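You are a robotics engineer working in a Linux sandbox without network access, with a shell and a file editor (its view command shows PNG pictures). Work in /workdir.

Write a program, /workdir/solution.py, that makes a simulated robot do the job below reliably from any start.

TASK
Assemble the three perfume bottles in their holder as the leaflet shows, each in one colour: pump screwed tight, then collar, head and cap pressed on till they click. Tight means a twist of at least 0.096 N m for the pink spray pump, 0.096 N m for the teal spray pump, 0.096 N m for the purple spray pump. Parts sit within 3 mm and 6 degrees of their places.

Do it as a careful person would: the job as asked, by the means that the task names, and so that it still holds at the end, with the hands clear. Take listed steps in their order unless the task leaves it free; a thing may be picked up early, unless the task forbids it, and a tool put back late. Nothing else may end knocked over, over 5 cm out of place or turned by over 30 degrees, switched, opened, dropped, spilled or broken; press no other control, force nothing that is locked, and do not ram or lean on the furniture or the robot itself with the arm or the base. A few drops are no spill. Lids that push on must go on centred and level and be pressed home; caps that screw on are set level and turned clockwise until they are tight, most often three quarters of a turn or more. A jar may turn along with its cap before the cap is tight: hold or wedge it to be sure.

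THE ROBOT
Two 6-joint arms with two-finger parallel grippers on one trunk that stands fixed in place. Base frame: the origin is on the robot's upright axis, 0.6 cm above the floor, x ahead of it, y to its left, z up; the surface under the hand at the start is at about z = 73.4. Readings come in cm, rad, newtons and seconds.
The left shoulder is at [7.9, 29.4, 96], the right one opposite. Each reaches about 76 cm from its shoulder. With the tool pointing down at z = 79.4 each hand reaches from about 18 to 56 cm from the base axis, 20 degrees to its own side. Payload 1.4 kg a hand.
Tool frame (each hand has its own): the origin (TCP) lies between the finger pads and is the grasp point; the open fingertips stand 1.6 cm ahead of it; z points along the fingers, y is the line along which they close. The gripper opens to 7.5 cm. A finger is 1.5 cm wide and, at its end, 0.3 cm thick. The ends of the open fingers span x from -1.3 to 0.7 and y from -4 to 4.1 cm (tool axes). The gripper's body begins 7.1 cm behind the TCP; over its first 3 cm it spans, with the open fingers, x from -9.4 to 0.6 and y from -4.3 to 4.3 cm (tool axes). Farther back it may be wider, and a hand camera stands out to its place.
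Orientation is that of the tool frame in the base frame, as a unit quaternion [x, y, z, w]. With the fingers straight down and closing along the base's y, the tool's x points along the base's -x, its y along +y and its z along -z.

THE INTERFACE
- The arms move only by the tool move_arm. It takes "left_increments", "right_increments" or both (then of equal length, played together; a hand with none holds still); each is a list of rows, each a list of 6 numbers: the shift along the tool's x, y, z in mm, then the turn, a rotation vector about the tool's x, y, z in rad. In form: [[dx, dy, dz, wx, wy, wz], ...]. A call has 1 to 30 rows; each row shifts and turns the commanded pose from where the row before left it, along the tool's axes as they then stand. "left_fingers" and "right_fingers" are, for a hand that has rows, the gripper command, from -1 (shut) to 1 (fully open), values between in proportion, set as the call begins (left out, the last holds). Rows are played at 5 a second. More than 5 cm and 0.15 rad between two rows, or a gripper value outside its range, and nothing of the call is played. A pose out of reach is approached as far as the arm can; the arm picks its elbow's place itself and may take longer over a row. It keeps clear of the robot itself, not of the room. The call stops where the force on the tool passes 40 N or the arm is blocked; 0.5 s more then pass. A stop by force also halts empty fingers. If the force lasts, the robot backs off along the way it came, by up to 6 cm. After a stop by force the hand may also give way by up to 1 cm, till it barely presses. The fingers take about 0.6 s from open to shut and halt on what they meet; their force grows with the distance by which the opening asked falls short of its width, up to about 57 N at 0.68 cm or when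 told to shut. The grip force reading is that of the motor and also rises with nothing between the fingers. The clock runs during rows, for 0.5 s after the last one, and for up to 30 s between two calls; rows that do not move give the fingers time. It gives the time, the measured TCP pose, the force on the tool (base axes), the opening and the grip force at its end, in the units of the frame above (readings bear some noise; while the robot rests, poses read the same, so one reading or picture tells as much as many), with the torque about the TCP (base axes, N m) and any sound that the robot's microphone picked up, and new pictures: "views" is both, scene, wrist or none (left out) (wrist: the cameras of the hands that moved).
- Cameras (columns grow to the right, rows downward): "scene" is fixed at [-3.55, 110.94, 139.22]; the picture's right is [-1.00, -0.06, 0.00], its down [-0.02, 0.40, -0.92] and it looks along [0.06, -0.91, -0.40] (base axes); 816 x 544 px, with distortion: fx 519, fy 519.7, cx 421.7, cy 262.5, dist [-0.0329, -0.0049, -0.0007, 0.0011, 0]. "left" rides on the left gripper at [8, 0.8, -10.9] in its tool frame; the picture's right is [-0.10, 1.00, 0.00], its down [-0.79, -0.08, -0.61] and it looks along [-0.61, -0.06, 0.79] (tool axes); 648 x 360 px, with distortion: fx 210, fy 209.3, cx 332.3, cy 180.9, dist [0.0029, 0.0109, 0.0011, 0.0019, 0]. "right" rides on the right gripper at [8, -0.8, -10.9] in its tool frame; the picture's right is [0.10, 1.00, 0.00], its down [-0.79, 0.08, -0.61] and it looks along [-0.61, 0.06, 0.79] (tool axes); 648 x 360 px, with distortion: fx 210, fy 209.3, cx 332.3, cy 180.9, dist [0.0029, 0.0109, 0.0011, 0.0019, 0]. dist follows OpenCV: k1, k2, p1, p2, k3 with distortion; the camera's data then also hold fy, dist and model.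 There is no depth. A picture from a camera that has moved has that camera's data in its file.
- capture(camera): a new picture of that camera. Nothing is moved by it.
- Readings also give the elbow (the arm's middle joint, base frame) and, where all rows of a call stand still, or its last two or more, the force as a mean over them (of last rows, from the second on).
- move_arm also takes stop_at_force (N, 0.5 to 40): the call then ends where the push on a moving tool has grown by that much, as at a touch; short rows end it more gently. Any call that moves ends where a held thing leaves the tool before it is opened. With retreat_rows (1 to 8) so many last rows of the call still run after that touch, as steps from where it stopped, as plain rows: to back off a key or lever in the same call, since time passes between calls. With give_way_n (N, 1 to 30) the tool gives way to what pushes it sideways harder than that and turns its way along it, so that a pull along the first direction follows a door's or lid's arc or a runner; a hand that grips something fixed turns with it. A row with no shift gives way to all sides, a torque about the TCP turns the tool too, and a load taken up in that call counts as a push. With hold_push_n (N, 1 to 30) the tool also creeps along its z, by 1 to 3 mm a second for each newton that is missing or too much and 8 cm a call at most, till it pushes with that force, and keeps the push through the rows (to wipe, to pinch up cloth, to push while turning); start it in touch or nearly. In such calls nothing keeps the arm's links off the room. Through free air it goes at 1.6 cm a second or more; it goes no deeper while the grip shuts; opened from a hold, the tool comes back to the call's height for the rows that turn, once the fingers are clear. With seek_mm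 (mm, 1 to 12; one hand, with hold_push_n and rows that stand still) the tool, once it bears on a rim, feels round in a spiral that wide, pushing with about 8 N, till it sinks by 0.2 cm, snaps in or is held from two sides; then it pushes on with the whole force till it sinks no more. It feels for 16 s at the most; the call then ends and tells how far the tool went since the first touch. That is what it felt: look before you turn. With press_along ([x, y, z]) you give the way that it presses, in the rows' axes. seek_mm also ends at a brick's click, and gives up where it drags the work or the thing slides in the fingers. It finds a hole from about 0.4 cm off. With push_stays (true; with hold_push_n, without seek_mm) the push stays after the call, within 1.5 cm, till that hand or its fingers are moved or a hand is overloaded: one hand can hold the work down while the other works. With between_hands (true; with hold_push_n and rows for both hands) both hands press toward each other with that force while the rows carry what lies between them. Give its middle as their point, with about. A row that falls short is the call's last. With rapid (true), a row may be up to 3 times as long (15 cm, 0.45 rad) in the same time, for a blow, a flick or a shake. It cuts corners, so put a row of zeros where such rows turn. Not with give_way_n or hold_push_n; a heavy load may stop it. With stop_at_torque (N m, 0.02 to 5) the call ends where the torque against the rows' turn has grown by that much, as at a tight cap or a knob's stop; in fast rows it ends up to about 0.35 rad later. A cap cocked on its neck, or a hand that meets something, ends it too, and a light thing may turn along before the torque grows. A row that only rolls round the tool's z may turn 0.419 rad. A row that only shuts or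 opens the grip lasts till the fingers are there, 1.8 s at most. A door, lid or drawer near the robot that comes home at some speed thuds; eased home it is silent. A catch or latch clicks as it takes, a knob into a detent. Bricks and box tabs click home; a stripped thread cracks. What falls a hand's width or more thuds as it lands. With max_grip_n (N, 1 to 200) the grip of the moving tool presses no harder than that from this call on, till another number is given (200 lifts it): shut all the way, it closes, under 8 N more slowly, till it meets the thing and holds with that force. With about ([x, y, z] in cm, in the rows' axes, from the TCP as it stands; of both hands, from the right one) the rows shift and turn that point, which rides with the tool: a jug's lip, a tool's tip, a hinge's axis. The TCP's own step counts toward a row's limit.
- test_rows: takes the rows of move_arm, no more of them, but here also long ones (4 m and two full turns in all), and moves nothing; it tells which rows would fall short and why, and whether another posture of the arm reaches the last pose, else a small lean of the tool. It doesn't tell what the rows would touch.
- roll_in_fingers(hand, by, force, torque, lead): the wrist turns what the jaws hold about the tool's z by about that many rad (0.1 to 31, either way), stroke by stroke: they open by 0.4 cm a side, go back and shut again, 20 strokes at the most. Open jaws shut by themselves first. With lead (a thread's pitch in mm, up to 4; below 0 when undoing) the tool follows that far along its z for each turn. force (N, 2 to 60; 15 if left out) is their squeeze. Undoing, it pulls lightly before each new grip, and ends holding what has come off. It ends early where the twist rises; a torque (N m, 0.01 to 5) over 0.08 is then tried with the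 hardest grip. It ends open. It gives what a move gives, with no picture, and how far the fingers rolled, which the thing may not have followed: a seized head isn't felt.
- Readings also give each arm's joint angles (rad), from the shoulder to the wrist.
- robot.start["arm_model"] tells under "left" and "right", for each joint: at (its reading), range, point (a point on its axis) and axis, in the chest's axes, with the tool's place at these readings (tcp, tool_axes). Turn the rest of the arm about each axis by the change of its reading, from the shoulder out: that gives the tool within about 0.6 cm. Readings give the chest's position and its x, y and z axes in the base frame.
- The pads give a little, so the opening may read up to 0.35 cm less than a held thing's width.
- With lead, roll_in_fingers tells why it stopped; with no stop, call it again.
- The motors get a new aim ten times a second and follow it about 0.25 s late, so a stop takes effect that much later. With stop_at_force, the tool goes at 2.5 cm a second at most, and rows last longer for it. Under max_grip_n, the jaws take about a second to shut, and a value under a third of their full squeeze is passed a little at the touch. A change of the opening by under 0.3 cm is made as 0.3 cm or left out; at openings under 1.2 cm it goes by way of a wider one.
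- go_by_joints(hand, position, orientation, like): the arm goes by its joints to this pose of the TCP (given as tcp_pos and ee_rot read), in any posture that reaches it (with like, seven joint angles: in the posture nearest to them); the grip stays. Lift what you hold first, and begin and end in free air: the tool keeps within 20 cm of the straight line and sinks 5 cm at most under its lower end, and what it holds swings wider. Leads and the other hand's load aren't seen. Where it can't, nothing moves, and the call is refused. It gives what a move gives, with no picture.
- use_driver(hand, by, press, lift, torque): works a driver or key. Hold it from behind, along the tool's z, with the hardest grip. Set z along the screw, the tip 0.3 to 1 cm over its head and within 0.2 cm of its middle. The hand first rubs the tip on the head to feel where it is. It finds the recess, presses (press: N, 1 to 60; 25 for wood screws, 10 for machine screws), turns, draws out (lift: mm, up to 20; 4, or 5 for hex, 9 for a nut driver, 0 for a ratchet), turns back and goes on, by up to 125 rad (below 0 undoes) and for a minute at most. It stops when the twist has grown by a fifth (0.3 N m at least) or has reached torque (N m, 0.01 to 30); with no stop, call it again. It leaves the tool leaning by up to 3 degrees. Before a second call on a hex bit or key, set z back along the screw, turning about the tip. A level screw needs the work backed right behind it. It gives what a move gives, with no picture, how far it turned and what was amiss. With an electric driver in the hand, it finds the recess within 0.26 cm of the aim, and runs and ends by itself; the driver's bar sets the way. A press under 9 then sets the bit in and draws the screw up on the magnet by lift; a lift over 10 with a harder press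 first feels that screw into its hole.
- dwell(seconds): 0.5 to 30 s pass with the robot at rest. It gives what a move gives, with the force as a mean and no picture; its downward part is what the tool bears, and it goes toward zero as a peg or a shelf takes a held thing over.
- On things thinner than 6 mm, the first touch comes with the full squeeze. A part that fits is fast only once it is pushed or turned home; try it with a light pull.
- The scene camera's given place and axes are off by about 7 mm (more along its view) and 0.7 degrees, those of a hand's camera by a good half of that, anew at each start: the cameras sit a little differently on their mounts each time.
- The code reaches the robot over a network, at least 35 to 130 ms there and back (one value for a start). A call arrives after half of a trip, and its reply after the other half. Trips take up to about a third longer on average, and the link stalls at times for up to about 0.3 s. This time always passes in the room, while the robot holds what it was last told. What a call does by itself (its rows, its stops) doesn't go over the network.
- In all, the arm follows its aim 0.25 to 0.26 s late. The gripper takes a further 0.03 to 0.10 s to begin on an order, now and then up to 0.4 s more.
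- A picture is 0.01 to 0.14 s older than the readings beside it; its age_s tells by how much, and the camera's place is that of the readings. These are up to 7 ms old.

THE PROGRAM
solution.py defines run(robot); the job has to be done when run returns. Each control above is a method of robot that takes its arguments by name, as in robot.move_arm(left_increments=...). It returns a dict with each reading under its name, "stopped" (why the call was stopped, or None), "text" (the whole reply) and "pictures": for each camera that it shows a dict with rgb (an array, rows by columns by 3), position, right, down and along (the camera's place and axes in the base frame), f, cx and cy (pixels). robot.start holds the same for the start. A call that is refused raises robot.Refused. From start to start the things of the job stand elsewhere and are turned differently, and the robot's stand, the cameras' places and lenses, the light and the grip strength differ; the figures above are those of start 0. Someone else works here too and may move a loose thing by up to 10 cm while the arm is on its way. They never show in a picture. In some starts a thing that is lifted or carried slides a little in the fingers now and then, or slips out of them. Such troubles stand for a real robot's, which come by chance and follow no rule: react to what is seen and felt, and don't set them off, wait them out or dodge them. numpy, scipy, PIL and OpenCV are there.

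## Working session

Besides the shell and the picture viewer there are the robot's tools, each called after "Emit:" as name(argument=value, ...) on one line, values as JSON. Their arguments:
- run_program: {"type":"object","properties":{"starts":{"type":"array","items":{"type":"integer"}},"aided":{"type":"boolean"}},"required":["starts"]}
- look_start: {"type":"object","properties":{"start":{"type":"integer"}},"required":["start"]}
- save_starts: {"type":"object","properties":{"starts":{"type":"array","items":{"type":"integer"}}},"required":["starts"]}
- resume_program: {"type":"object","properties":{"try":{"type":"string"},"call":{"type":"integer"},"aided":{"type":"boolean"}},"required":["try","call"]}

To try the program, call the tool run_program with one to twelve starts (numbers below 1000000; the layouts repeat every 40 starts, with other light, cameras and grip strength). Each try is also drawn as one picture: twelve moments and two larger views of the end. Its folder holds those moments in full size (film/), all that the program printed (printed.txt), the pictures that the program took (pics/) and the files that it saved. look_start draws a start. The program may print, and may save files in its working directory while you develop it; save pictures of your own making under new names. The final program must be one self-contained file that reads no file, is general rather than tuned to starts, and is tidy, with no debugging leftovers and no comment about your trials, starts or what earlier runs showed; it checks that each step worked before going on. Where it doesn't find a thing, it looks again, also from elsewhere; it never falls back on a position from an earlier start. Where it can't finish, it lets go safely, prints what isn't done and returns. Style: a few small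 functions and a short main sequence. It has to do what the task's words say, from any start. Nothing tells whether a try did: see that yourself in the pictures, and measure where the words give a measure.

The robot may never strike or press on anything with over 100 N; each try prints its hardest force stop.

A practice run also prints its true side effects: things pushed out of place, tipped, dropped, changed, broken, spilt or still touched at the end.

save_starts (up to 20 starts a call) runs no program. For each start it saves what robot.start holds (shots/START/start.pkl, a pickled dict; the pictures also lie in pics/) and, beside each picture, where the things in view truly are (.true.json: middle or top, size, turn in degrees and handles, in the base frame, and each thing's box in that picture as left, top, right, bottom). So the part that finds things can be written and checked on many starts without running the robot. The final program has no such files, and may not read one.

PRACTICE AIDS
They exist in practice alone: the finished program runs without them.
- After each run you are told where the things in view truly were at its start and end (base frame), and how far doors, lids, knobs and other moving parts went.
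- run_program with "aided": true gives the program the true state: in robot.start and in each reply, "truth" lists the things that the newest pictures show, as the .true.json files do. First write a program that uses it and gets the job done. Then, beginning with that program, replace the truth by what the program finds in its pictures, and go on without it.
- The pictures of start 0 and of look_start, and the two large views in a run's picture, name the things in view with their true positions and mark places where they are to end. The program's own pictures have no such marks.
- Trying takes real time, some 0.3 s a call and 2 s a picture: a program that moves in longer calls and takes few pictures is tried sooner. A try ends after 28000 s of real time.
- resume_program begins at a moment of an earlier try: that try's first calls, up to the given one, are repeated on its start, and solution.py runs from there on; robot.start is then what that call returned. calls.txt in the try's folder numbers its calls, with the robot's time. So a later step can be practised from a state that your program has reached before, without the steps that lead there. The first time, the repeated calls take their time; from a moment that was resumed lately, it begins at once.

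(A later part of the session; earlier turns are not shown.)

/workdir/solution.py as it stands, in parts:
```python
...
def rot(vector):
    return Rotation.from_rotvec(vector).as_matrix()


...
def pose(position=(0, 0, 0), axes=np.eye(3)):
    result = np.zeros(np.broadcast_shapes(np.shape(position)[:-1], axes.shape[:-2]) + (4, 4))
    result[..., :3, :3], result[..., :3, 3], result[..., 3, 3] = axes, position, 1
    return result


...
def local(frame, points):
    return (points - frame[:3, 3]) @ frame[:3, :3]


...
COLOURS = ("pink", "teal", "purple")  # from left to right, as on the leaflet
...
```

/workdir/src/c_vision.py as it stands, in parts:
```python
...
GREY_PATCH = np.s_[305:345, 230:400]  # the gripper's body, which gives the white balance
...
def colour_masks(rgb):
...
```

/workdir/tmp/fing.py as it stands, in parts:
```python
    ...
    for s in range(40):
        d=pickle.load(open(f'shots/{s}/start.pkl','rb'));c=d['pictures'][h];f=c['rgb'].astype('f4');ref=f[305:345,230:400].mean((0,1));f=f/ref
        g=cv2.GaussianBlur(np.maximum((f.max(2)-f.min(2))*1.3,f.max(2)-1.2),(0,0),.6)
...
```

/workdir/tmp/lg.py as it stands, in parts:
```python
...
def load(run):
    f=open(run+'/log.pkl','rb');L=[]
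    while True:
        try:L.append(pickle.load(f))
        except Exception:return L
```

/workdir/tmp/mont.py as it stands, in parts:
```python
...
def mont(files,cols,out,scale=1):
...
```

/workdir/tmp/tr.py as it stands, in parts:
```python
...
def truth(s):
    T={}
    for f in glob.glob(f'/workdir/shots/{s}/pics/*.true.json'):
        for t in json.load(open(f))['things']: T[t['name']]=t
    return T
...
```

```bash
cd /workdir && cat src/e_arm.py src/dev_log.py src/x_survey.py tmp/lg.py tmp/mont.py tmp/tr.py
```

```text
# ---------------------------------------------------------------- arms

# An arm's errors, six numbers a row: twist of its base, joint offsets, sag per torque, backlash,
# twist of the tool, and a twist that is new in each posture.
USUAL_ERRORS = np.array([[0, 0, -74.0, 0, 0, 0], [0] * 6, [0, 0, 0.004, 0.004, 0, 0],
                         [0.0022, 0.0002, 0.0002, 0.0003, 0.0005, 0.0005], [0] * 6, [0] * 6])
ERROR_DOUBTS = np.array([[0.6, 0.4, 1.0, 0.005, 0.02, 0.003], [0.015, 0.025, 0.03, 0.045, 0.04, 0.045],
                         [0, 0.003, 0.007, 0.007, 0.007, 0.004], [0.0005] * 6,
                         [0.3, 0.3, 0.3, 0.008, 0.015, 0.03], [0.04] * 3 + [0.0015] * 3])
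ERROR_DRIFT = np.array([[0.02] * 3 + [0.0004] * 3, [0.0006] * 6] + [[0] * 6] * 4)


class Trouble(Exception):
    """A step has not worked."""


class Posture:
    """Joint angles, the side of its backlash that each joint rests on, and the torques on them."""

    def __init__(self, joints, lash):
        self.joints, self.lash, self.torques = joints, lash, weight_torques(joints)


class Arm:
    """One arm: its readings, its command and where its hand truly is."""

    def __init__(self, robot, side, world):
        self.robot, self.side, self.world = robot, side, world
        self.shoulder = SHOULDERS[side]
        self.errors = USUAL_ERRORS.copy()
        self.posture = self.held = None
        world.doubt(self, ERROR_DOUBTS.ravel())
        self.read(robot.start)
        self.command = self.reading
        data = robot.start["pictures"][side]
        axes = Rotation.from_matrix(np.transpose([data["right"], data["down"], data["along"]])).as_matrix()
        self.mount = inv(self.reading) @ pose(data["position"], axes)

    def read(self, reply):
        self.reply = reply
        axes = Rotation.from_quat(reply[f"{self.side}_ee_rot"]).as_matrix()
        self.reading = pose(reply[f"{self.side}_tcp_pos"], axes)
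        self.opening = reply[f"{self.side}_gripper_width"]
        self.force, self.moment = (np.array(reply[f"{self.side}_{name}"]) for name in ("ft_force", "moment"))
        joints = solve_joints(shifted(self.reading, -self.shoulder))[0]
        lash = np.clip(self.posture.lash - (joints - self.posture.joints) / 0.0022, -1, 1) if self.posture else 0 * joints
        self.take(Posture(joints, lash))

    def take(self, posture):
        """Go over to another posture; the farther off it is, the less the known errors hold."""
        way = norm(posture.joints - self.posture.joints) if self.posture else 0
        kept = 0.9 * np.exp(-way / 0.3)
        self.errors[5] *= kept
        self.world.fade(self.world.slots[self][-6:], kept)
        drift = ERROR_DRIFT * np.sqrt(way)
        drift[5] = ERROR_DOUBTS[5] * np.sqrt(1 - kept ** 2)
        self.world.doubt(self, drift.ravel())
        self.posture = posture
        self.hand = self.true_hand(posture)

    def correct(self, step):
        self.errors = self.errors + step.reshape(6, 6)
        self.hand = self.true_hand(self.posture)

    def true_joints(self, posture):
        return posture.joints + self.errors[1] + self.errors[2] * posture.torques + self.errors[3] * posture.lash

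    def true_hand(self, posture):
        base, tool = nudge(pose(self.shoulder), self.errors[0]), nudge(pose(), self.errors[4])
        return nudge(base @ link_frames(self.true_joints(posture))[6] @ tool, self.errors[5])

    def error_slopes(self, posture):
        hand, twists = self.true_hand(posture), joint_twists(self.true_joints(posture))
        return np.hstack([lever(hand[:3, 3] - self.shoulder - self.errors[0, :3]), twists, twists * posture.torques,
                          twists * posture.lash, np.kron(np.eye(2), hand[:3, :3]), np.eye(6)])

    def joints_for(self, hands, torques=None):
        """Joint readings that bring the hand to true poses, and their room to the limits."""
        base, tool = nudge(pose(self.shoulder), self.errors[0]), nudge(pose(), self.errors[4])
        joints = solve_joints(inv(base) @ hands @ inv(tool))[0]
        stretched = joints[..., 2] - LOWEST[2]
        joints = joints - self.errors[1] - self.errors[2] * (self.posture.torques if torques is None else torques)
        return joints, np.minimum(np.minimum(joints - LOWEST, HIGHEST - joints).min(-1), stretched)

    def exact_joints(self, hand):
        return self.joints_for(hand, weight_torques(self.joints_for(hand)[0]))[0]

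    def hands_at(self, joints):
        base, tool = nudge(pose(self.shoulder), self.errors[0]), nudge(pose(), self.errors[4])
        return base @ link_frames(joints + self.errors[1] + self.errors[2] * self.posture.torques)[6] @ tool

    def balls(self, hands, opening):
        """The hand and its wrist motor at these poses, as balls in the world."""
        balls = hand_balls(opening)
        wrist, tool = link_frames(self.joints_for(hands)[0])[[4, 6]]
        motor = apply(hands @ inv(tool) @ wrist, np.array([[0, 0, 6.5]]))
        centres = np.concatenate([apply(hands, balls[:, :3]), motor], axis=1)
        return np.dstack([centres, np.tile(np.r_[balls[:, 3], 4.3], (len(hands), 1))])

    def rows(self, commands):
        steps = inv(np.array([self.command, *commands[:-1]])) @ np.array(commands)
        return np.c_[10 * steps[:, :3, 3], rotvec(steps[:, :3, :3])].tolist()

    def play(self, commands, opening=None, **options):
        """Send commanded poses. Tells whether all of them were played."""
        if opening is not None:
            options[f"{self.side}_fingers"] = float(np.clip(2 * opening / FULL_OPENING - 1, -1, 1))
        for first in range(0, len(commands), 30):
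            part = commands[first:first + 30]
            self.read(self.robot.move_arm(**{f"{self.side}_increments": self.rows(part)}, **options))
            self.command = part[-1]
            if self.reply["stopped"] or "out of reach" in self.reply["text"]:
                self.command = self.reading
                return False
        return True

    def snap(self):
        """Come to rest and take a picture."""
        self.play([self.command], views="wrist")
        picture = Picture(self.reply["pictures"][self.side], self)
        self.world.pictures = self.world.pictures[-40:] + [picture]
        return picture

    def look(self):
        return self.world.observe(self.snap())

    def slide(self, hand, step=1.0, **options):
        """Move the hand straight to a true pose, by changing the command as much as the hand is off."""
        twist = gap(self.reading, shifted(link_frames(self.exact_joints(nudge(hand, -self.errors[5])) - self.errors[3] * self.posture.lash)[6], self.shoulder))
        count = int(max(norm(twist[:3]) / step, norm(twist[3:]) / (0.06 * step))) + 1
        return self.play([nudge(self.command, twist * (k + 1) / count) for k in range(count)], **options)

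    def settle(self, hand, within=0.05, tries=6):
        """Correct the command until the hand rests at a true pose."""
        for _ in range(tries):
            off = gap(self.hand, hand)
            if norm(off * [1, 1, 0.5, 5, 5, 5]) < within:
                break
            self.slide(nudge(hand, -0.25 * off) if norm(off[:3]) < 0.2 else hand)

    def joint_path(self, waypoints, pace=1.0):
        """Joint angles through the waypoints, in steps that one row can take."""
        path = []
        for start, end in zip(waypoints, waypoints[1:]):
            tools = link_frames(np.linspace(start, end, 9))[6]
            steps = inv(tools[:-1]) @ tools[1:]
            size = max(norm(steps[:, :3, 3], axis=1).max() / 3.0, norm(rotvec(steps[:, :3, :3]), axis=1).max() / 0.12)
            path += list(np.linspace(start, end, int(8 * size / pace) + 2)[1:])

    def follow(self, waypoints, pace=1.0, **options):
        start = solve_joints(shifted(self.command, -self.shoulder))[0]
        return self.play(list(shifted(link_frames(self.joint_path([start, *waypoints], pace))[6], self.shoulder)), **options)

    def calibrate_mount(self, pictures):
        """Place the camera against the fingers by where it sees their tips."""
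        rays = [self.mount[:3, :3] @ pictures[0].ray(tip) for tip in fingertip_pixels(pictures)]
        first, second = (ray / ray[2] for ray in rays)
        position = OPEN_TIP * [1, 0, 1] - (first + second) * OPEN_TIP[1] / norm(second - first)
        if norm(position - self.mount[:3, 3]) < 1.8:
            self.mount[:3, 3] = position
        for picture in pictures:
            picture.free = picture.beside_gripper()


import pickle, time, traceback
np.set_printoptions(precision=2,suppress=True,linewidth=170)
class Rec:
    def __init__(s,robot):
        s._r=robot;s.start=robot.start;s.Refused=robot.Refused;s.n=0;s.f=open('log.pkl','wb');pickle.dump(('start',{},robot.start),s.f);s.truth={t['name']:t for t in robot.start.get('truth',[])}
    def __getattr__(s,name):
        if name.startswith('_'): raise AttributeError(name)
        def call(**k):
            o=getattr(s._r,name)(**k);s.n+=1;pickle.dump((name,k,o),s.f);s.f.flush()
            s.truth.update({t['name']:t for t in o.get('truth') or []});return o
        return call
NOTES=None
def note(*a):
    global NOTES
    NOTES=NOTES or open('notes.txt','w')
    print(f'[{REC.n}]',*a,file=NOTES,flush=True)
def run(robot):
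    global REC
    REC=robot=Rec(robot)
    w=World(robot)
    park=lambda a,sg:a.follow([a.joints_for(pose([27,sg*42,23],tool_axes(sg*.4,.1)))[0]])
    for a,sg in zip(w.arms,(1,-1)): park(a,sg)
    for a,sg in zip(w.arms,(1,-1)):
        for x,y,z,yaw,tilt in[(28,38,20,0,-.2),(27,22,20,-.3,-.25),(26,4,18,-.3,-.15),(33,6,19,-1.2,0),(38,10,18,0,0),(38,20,18,.8,0),(40,30,18,-1.2,0),(40,32,18,-.2,0)]:
            q,m=a.joints_for(pose([x,sg*y,z],tool_axes(sg*yaw,tilt)))
            ok=a.follow([q]);a.snap();note(a.side,m,ok)
        park(a,sg)
import pickle,glob
def load(run):
    f=open(run+'/log.pkl','rb');L=[]
    while True:
        try:L.append(pickle.load(f))
        except Exception:return L
import cv2,numpy as np,sys
def mont(files,cols,out,scale=1):
    ims=[cv2.imread(f) if isinstance(f,str) else f for f in files]
    ims=[cv2.resize(i,None,fx=scale,fy=scale,interpolation=cv2.INTER_CUBIC if scale>1 else cv2.INTER_AREA) for i in ims]
    h=max(i.shape[0] for i in ims);w=max(i.shape[1] for i in ims)
    rows=(len(ims)+cols-1)//cols
    M=np.zeros((rows*h,cols*w,3),np.uint8)
    for k,i in enumerate(ims):
        M[(k//cols)*h:(k//cols)*h+i.shape[0],(k%cols)*w:(k%cols)*w+i.shape[1]]=i
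    cv2.imwrite(out,M)
if __name__=='__main__':
    mont(sys.argv[4:],int(sys.argv[2]),sys.argv[1],float(sys.argv[3]))
import json,glob
def truth(s):
    T={}
    for f in glob.glob(f'/workdir/shots/{s}/pics/*.true.json'):
        for t in json.load(open(f))['things']: T[t['name']]=t
    return T
if __name__=='__main__':
  for s in range(40):
    T=truth(s)
    print('---',s, [n for n in T if not any(k in n for k in['perfume bottle','spray','bottle c'])])
    for c in ['pink','teal','purple']:
        l=''
        for k in ['perfume bottle','spray pump','bottle collar','spray head','bottle cap']:
            t=T.get(c+' '+k)
            l+= (f"{k.split()[1]} {t['centre'][0]:.0f},{t['centre'][1]:.0f},{t['centre'][2]:.1f} t{t['tilt']}" if t else '???').ljust(26)
        print(l)
```

```bash
cd /workdir && export OMP_NUM_THREADS=1 && cat > tmp/v1.py <<'E'
import sys;sys.path[:0]=['/workdir','/workdir/tmp']
from lg import *;from mont import *
L=load('runs/006_start0')
ims=[o['pictures'][k]['rgb'][...,::-1].copy() for n,a,o in L[1:] for k in o['pictures']]
print(len(ims));mont(ims[:12],3,'tmp/a.png',1)
E
python3 tmp/v1.py
```

```text
16
```

View /workdir/tmp/a.png

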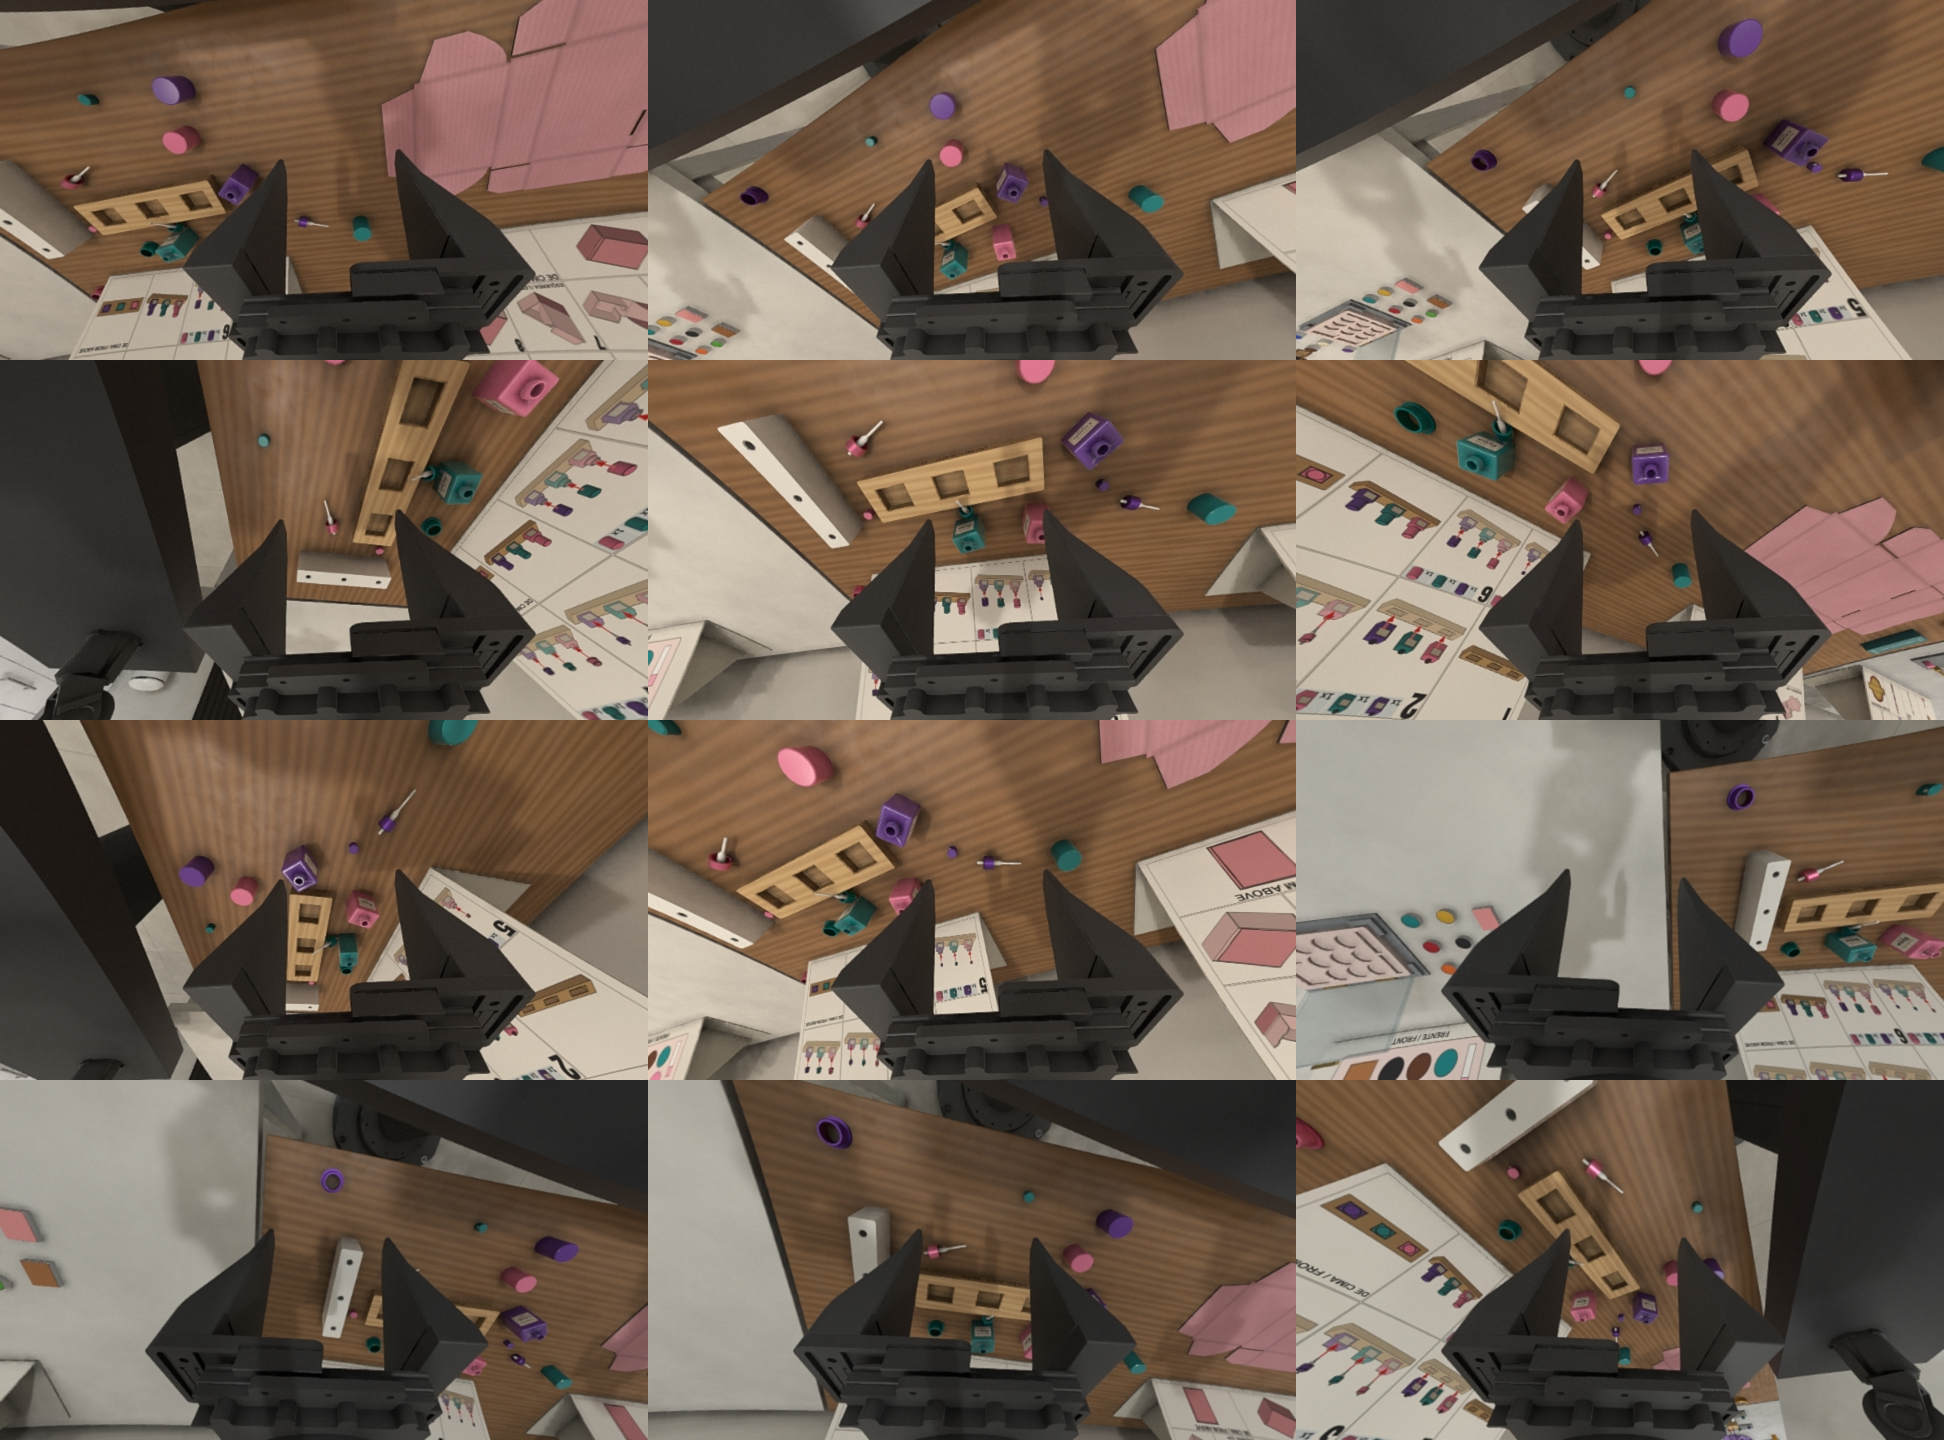

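View /workdir/start0/pics/000_scene.png

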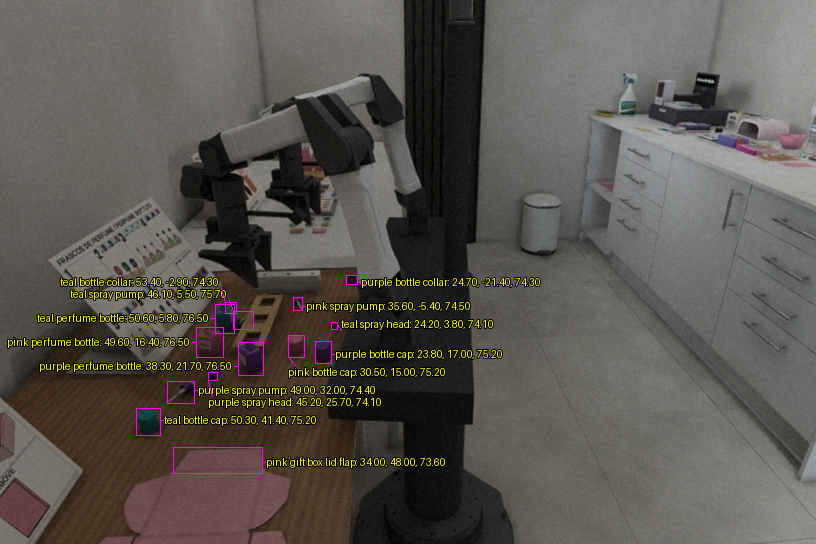

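```bash
cd /workdir && export OMP_NUM_THREADS=1 && cat > tmp/v2.py <<'E'
import sys;sys.path[:0]=['/workdir','/workdir/tmp']
from lg import *;from mont import *;from solution import *;from tr import truth
print({k:v['centre'] for k,v in truth(0).items() if 'collar' in k})
ims=[]
for s in range(0,12):
    st=pickle.load(open(f'shots/{s}/start.pkl','rb'))
    rgb=st['pictures']['left' if s%2 else 'right']['rgb']
    logs = np.log(cv2.GaussianBlur(rgb.astype(np.float32), (0, 0), 0.7) + 6)
    logs -= logs[GREY_PATCH].mean((0, 1))
    red, light, blue = logs[..., 0] - logs[..., 1], logs[..., 1], logs[..., 2] - logs[..., 1]
    w=colour_masks(rgb)['wooden']>0
    k=np.median(red[w])/np.median(-blue[w])
    q=-(red+k*blue)+0.12*(light-np.median(light[w]))
    f=np.clip(q/0.16,0,1)*w
    ims+=[rgb[...,::-1].copy(),np.repeat((f*255).astype(np.uint8)[...,None],3,2)]
mont(ims,4,'tmp/a.png',0.7)
E
python3 tmp/v2.py
```

```text
{'pink bottle collar': [66.3, -21.3, 74.3], 'teal bottle collar': [53.4, -2.9, 74.3], 'purple bottle collar': [24.7, -21.4, 74.3]}
```

View /workdir/tmp/a.png

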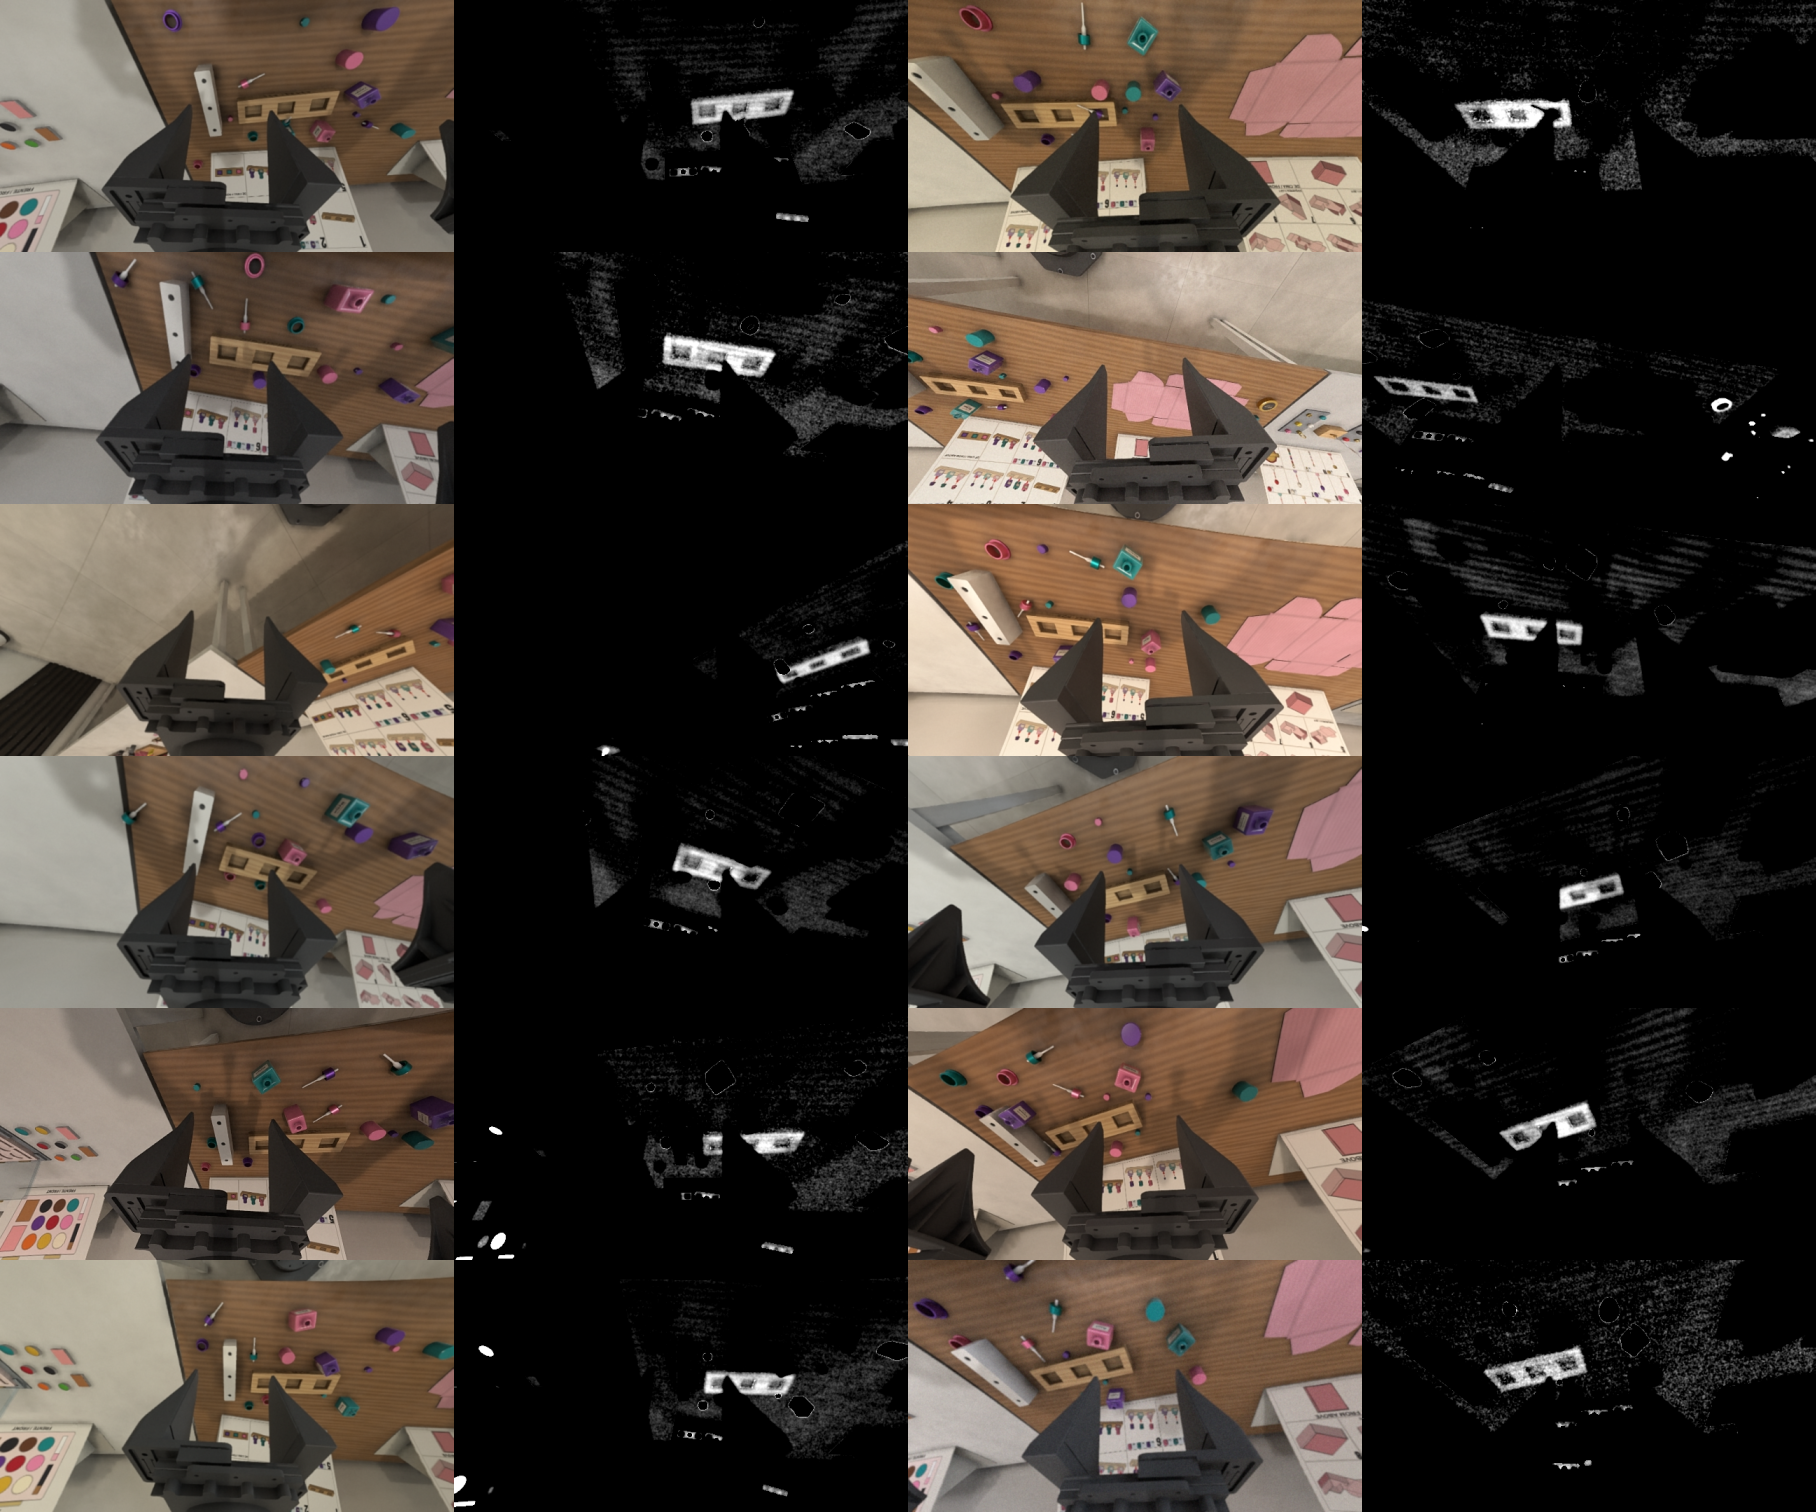

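```bash
cd /workdir && export OMP_NUM_THREADS=1 && cat > tmp/v3.py <<'E'
import sys;sys.path[:0]=['/workdir','/workdir/tmp']
from solution import *;from tr import truth
print({k:(v['centre'],v['size'],v['yaw']) for k,v in truth(0).items() if 'leaflet' in k})
for s in range(40):
    T=truth(s);l=T['perfume bottles leaflet']
    yaw=np.radians((l['yaw']+ (0 if l['size'][0]<l['size'][1] else 90)+90)%180-90)
    F=pose(l['centre'],rot(Z*yaw))
    o=''
    for k,v in T.items():
        if 'leaflet' in k and v is not l:
            p=local(F,np.array(v['centre']))
            if abs(p[1])<95:o+=f" {k[:4]} {p[0]:.0f},{p[1]:.0f}"
    P=np.array([local(F,np.array(v['centre'])) for k,v in T.items() if k.split()[0] in COLOURS and any(x in k for x in['perfume bottle','spray','bottle c'])])
    far=[f'{p[0]:.0f},{p[1]:.0f}' for p in P if p[0]>-13.5]
    print(s,f'{np.degrees(yaw):.0f}',o,len(P),f'y {P[:,1].min():.0f} {P[:,1].max():.0f} x {P[:,0].min():.0f}',far)
E
python3 tmp/v3.py
```

```text
{}Traceback (most recent call last):
  File "/workdir/tmp/v3.py", line 5, in <module>
    T=truth(s);l=T['perfume bottles leaflet']
                 ~^^^^^^^^^^^^^^^^^^^^^^^^^^^
KeyError: 'perfume bottles leaflet'
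```

```bash
cd /workdir && export OMP_NUM_THREADS=1 && sed -i "s/T=truth(s);l=T\['perfume bottles leaflet'\]/T=truth(s);l=T.get('perfume bottles leaflet')\n    if not l: print(s,'none');continue/; s/truth(0).items/truth(3).items/" tmp/v3.py && python3 tmp/v3.py; python3 - <<'E'
import sys;sys.path[:0]=['/workdir','/workdir/tmp']
from lg import *
for s in (0,4,11,29):
    T={}
    for n,k,o in load(f'/workdir/runs/006_start{s}'): T.update({t['name']:t for t in o.get('truth') or []})
    print(s,{k:(v['centre'],v['size'],v['yaw']) for k,v in T.items() if 'leaflet' in k and abs(v['centre'][1])<100})
E
```

```text
{}
0 none
1 none
2 -6  15 y -25 40 x -42 []
3 none
4 none
5 none
6 none
7 none
8 none
9 none
10 none
11 11  14 y -28 31 x -45 []
12 none
13 none
14 none
15 none
16 none
17 none
18 none
19 none
20 none
21 none
22 none
23 none
24 none
25 none
26 -5  15 y -27 36 x -42 ['-11,-27']
27 none
28 none
29 none
30 none
31 none
32 none
33 none
34 none
35 none
36 none
37 none
38 none
39 none
0 {'perfume bottles leaflet': ([69.3, 5.2, 86.7], [42.0, 19.3, 26.5], -86.0)}
4 {'perfume bottles leaflet': ([79.5, 17.4, 88.2], [42.0, 19.3, 26.5], -38.0), 'gift box leaflet': ([26.3, 70.3, 88.2], [42.0, 19.3, 26.5], -43.0)}
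11 {'perfume bottles leaflet': ([60.6, 24.0, 86.4], [42.0, 19.3, 26.5], -79.0)}
29 {}
```

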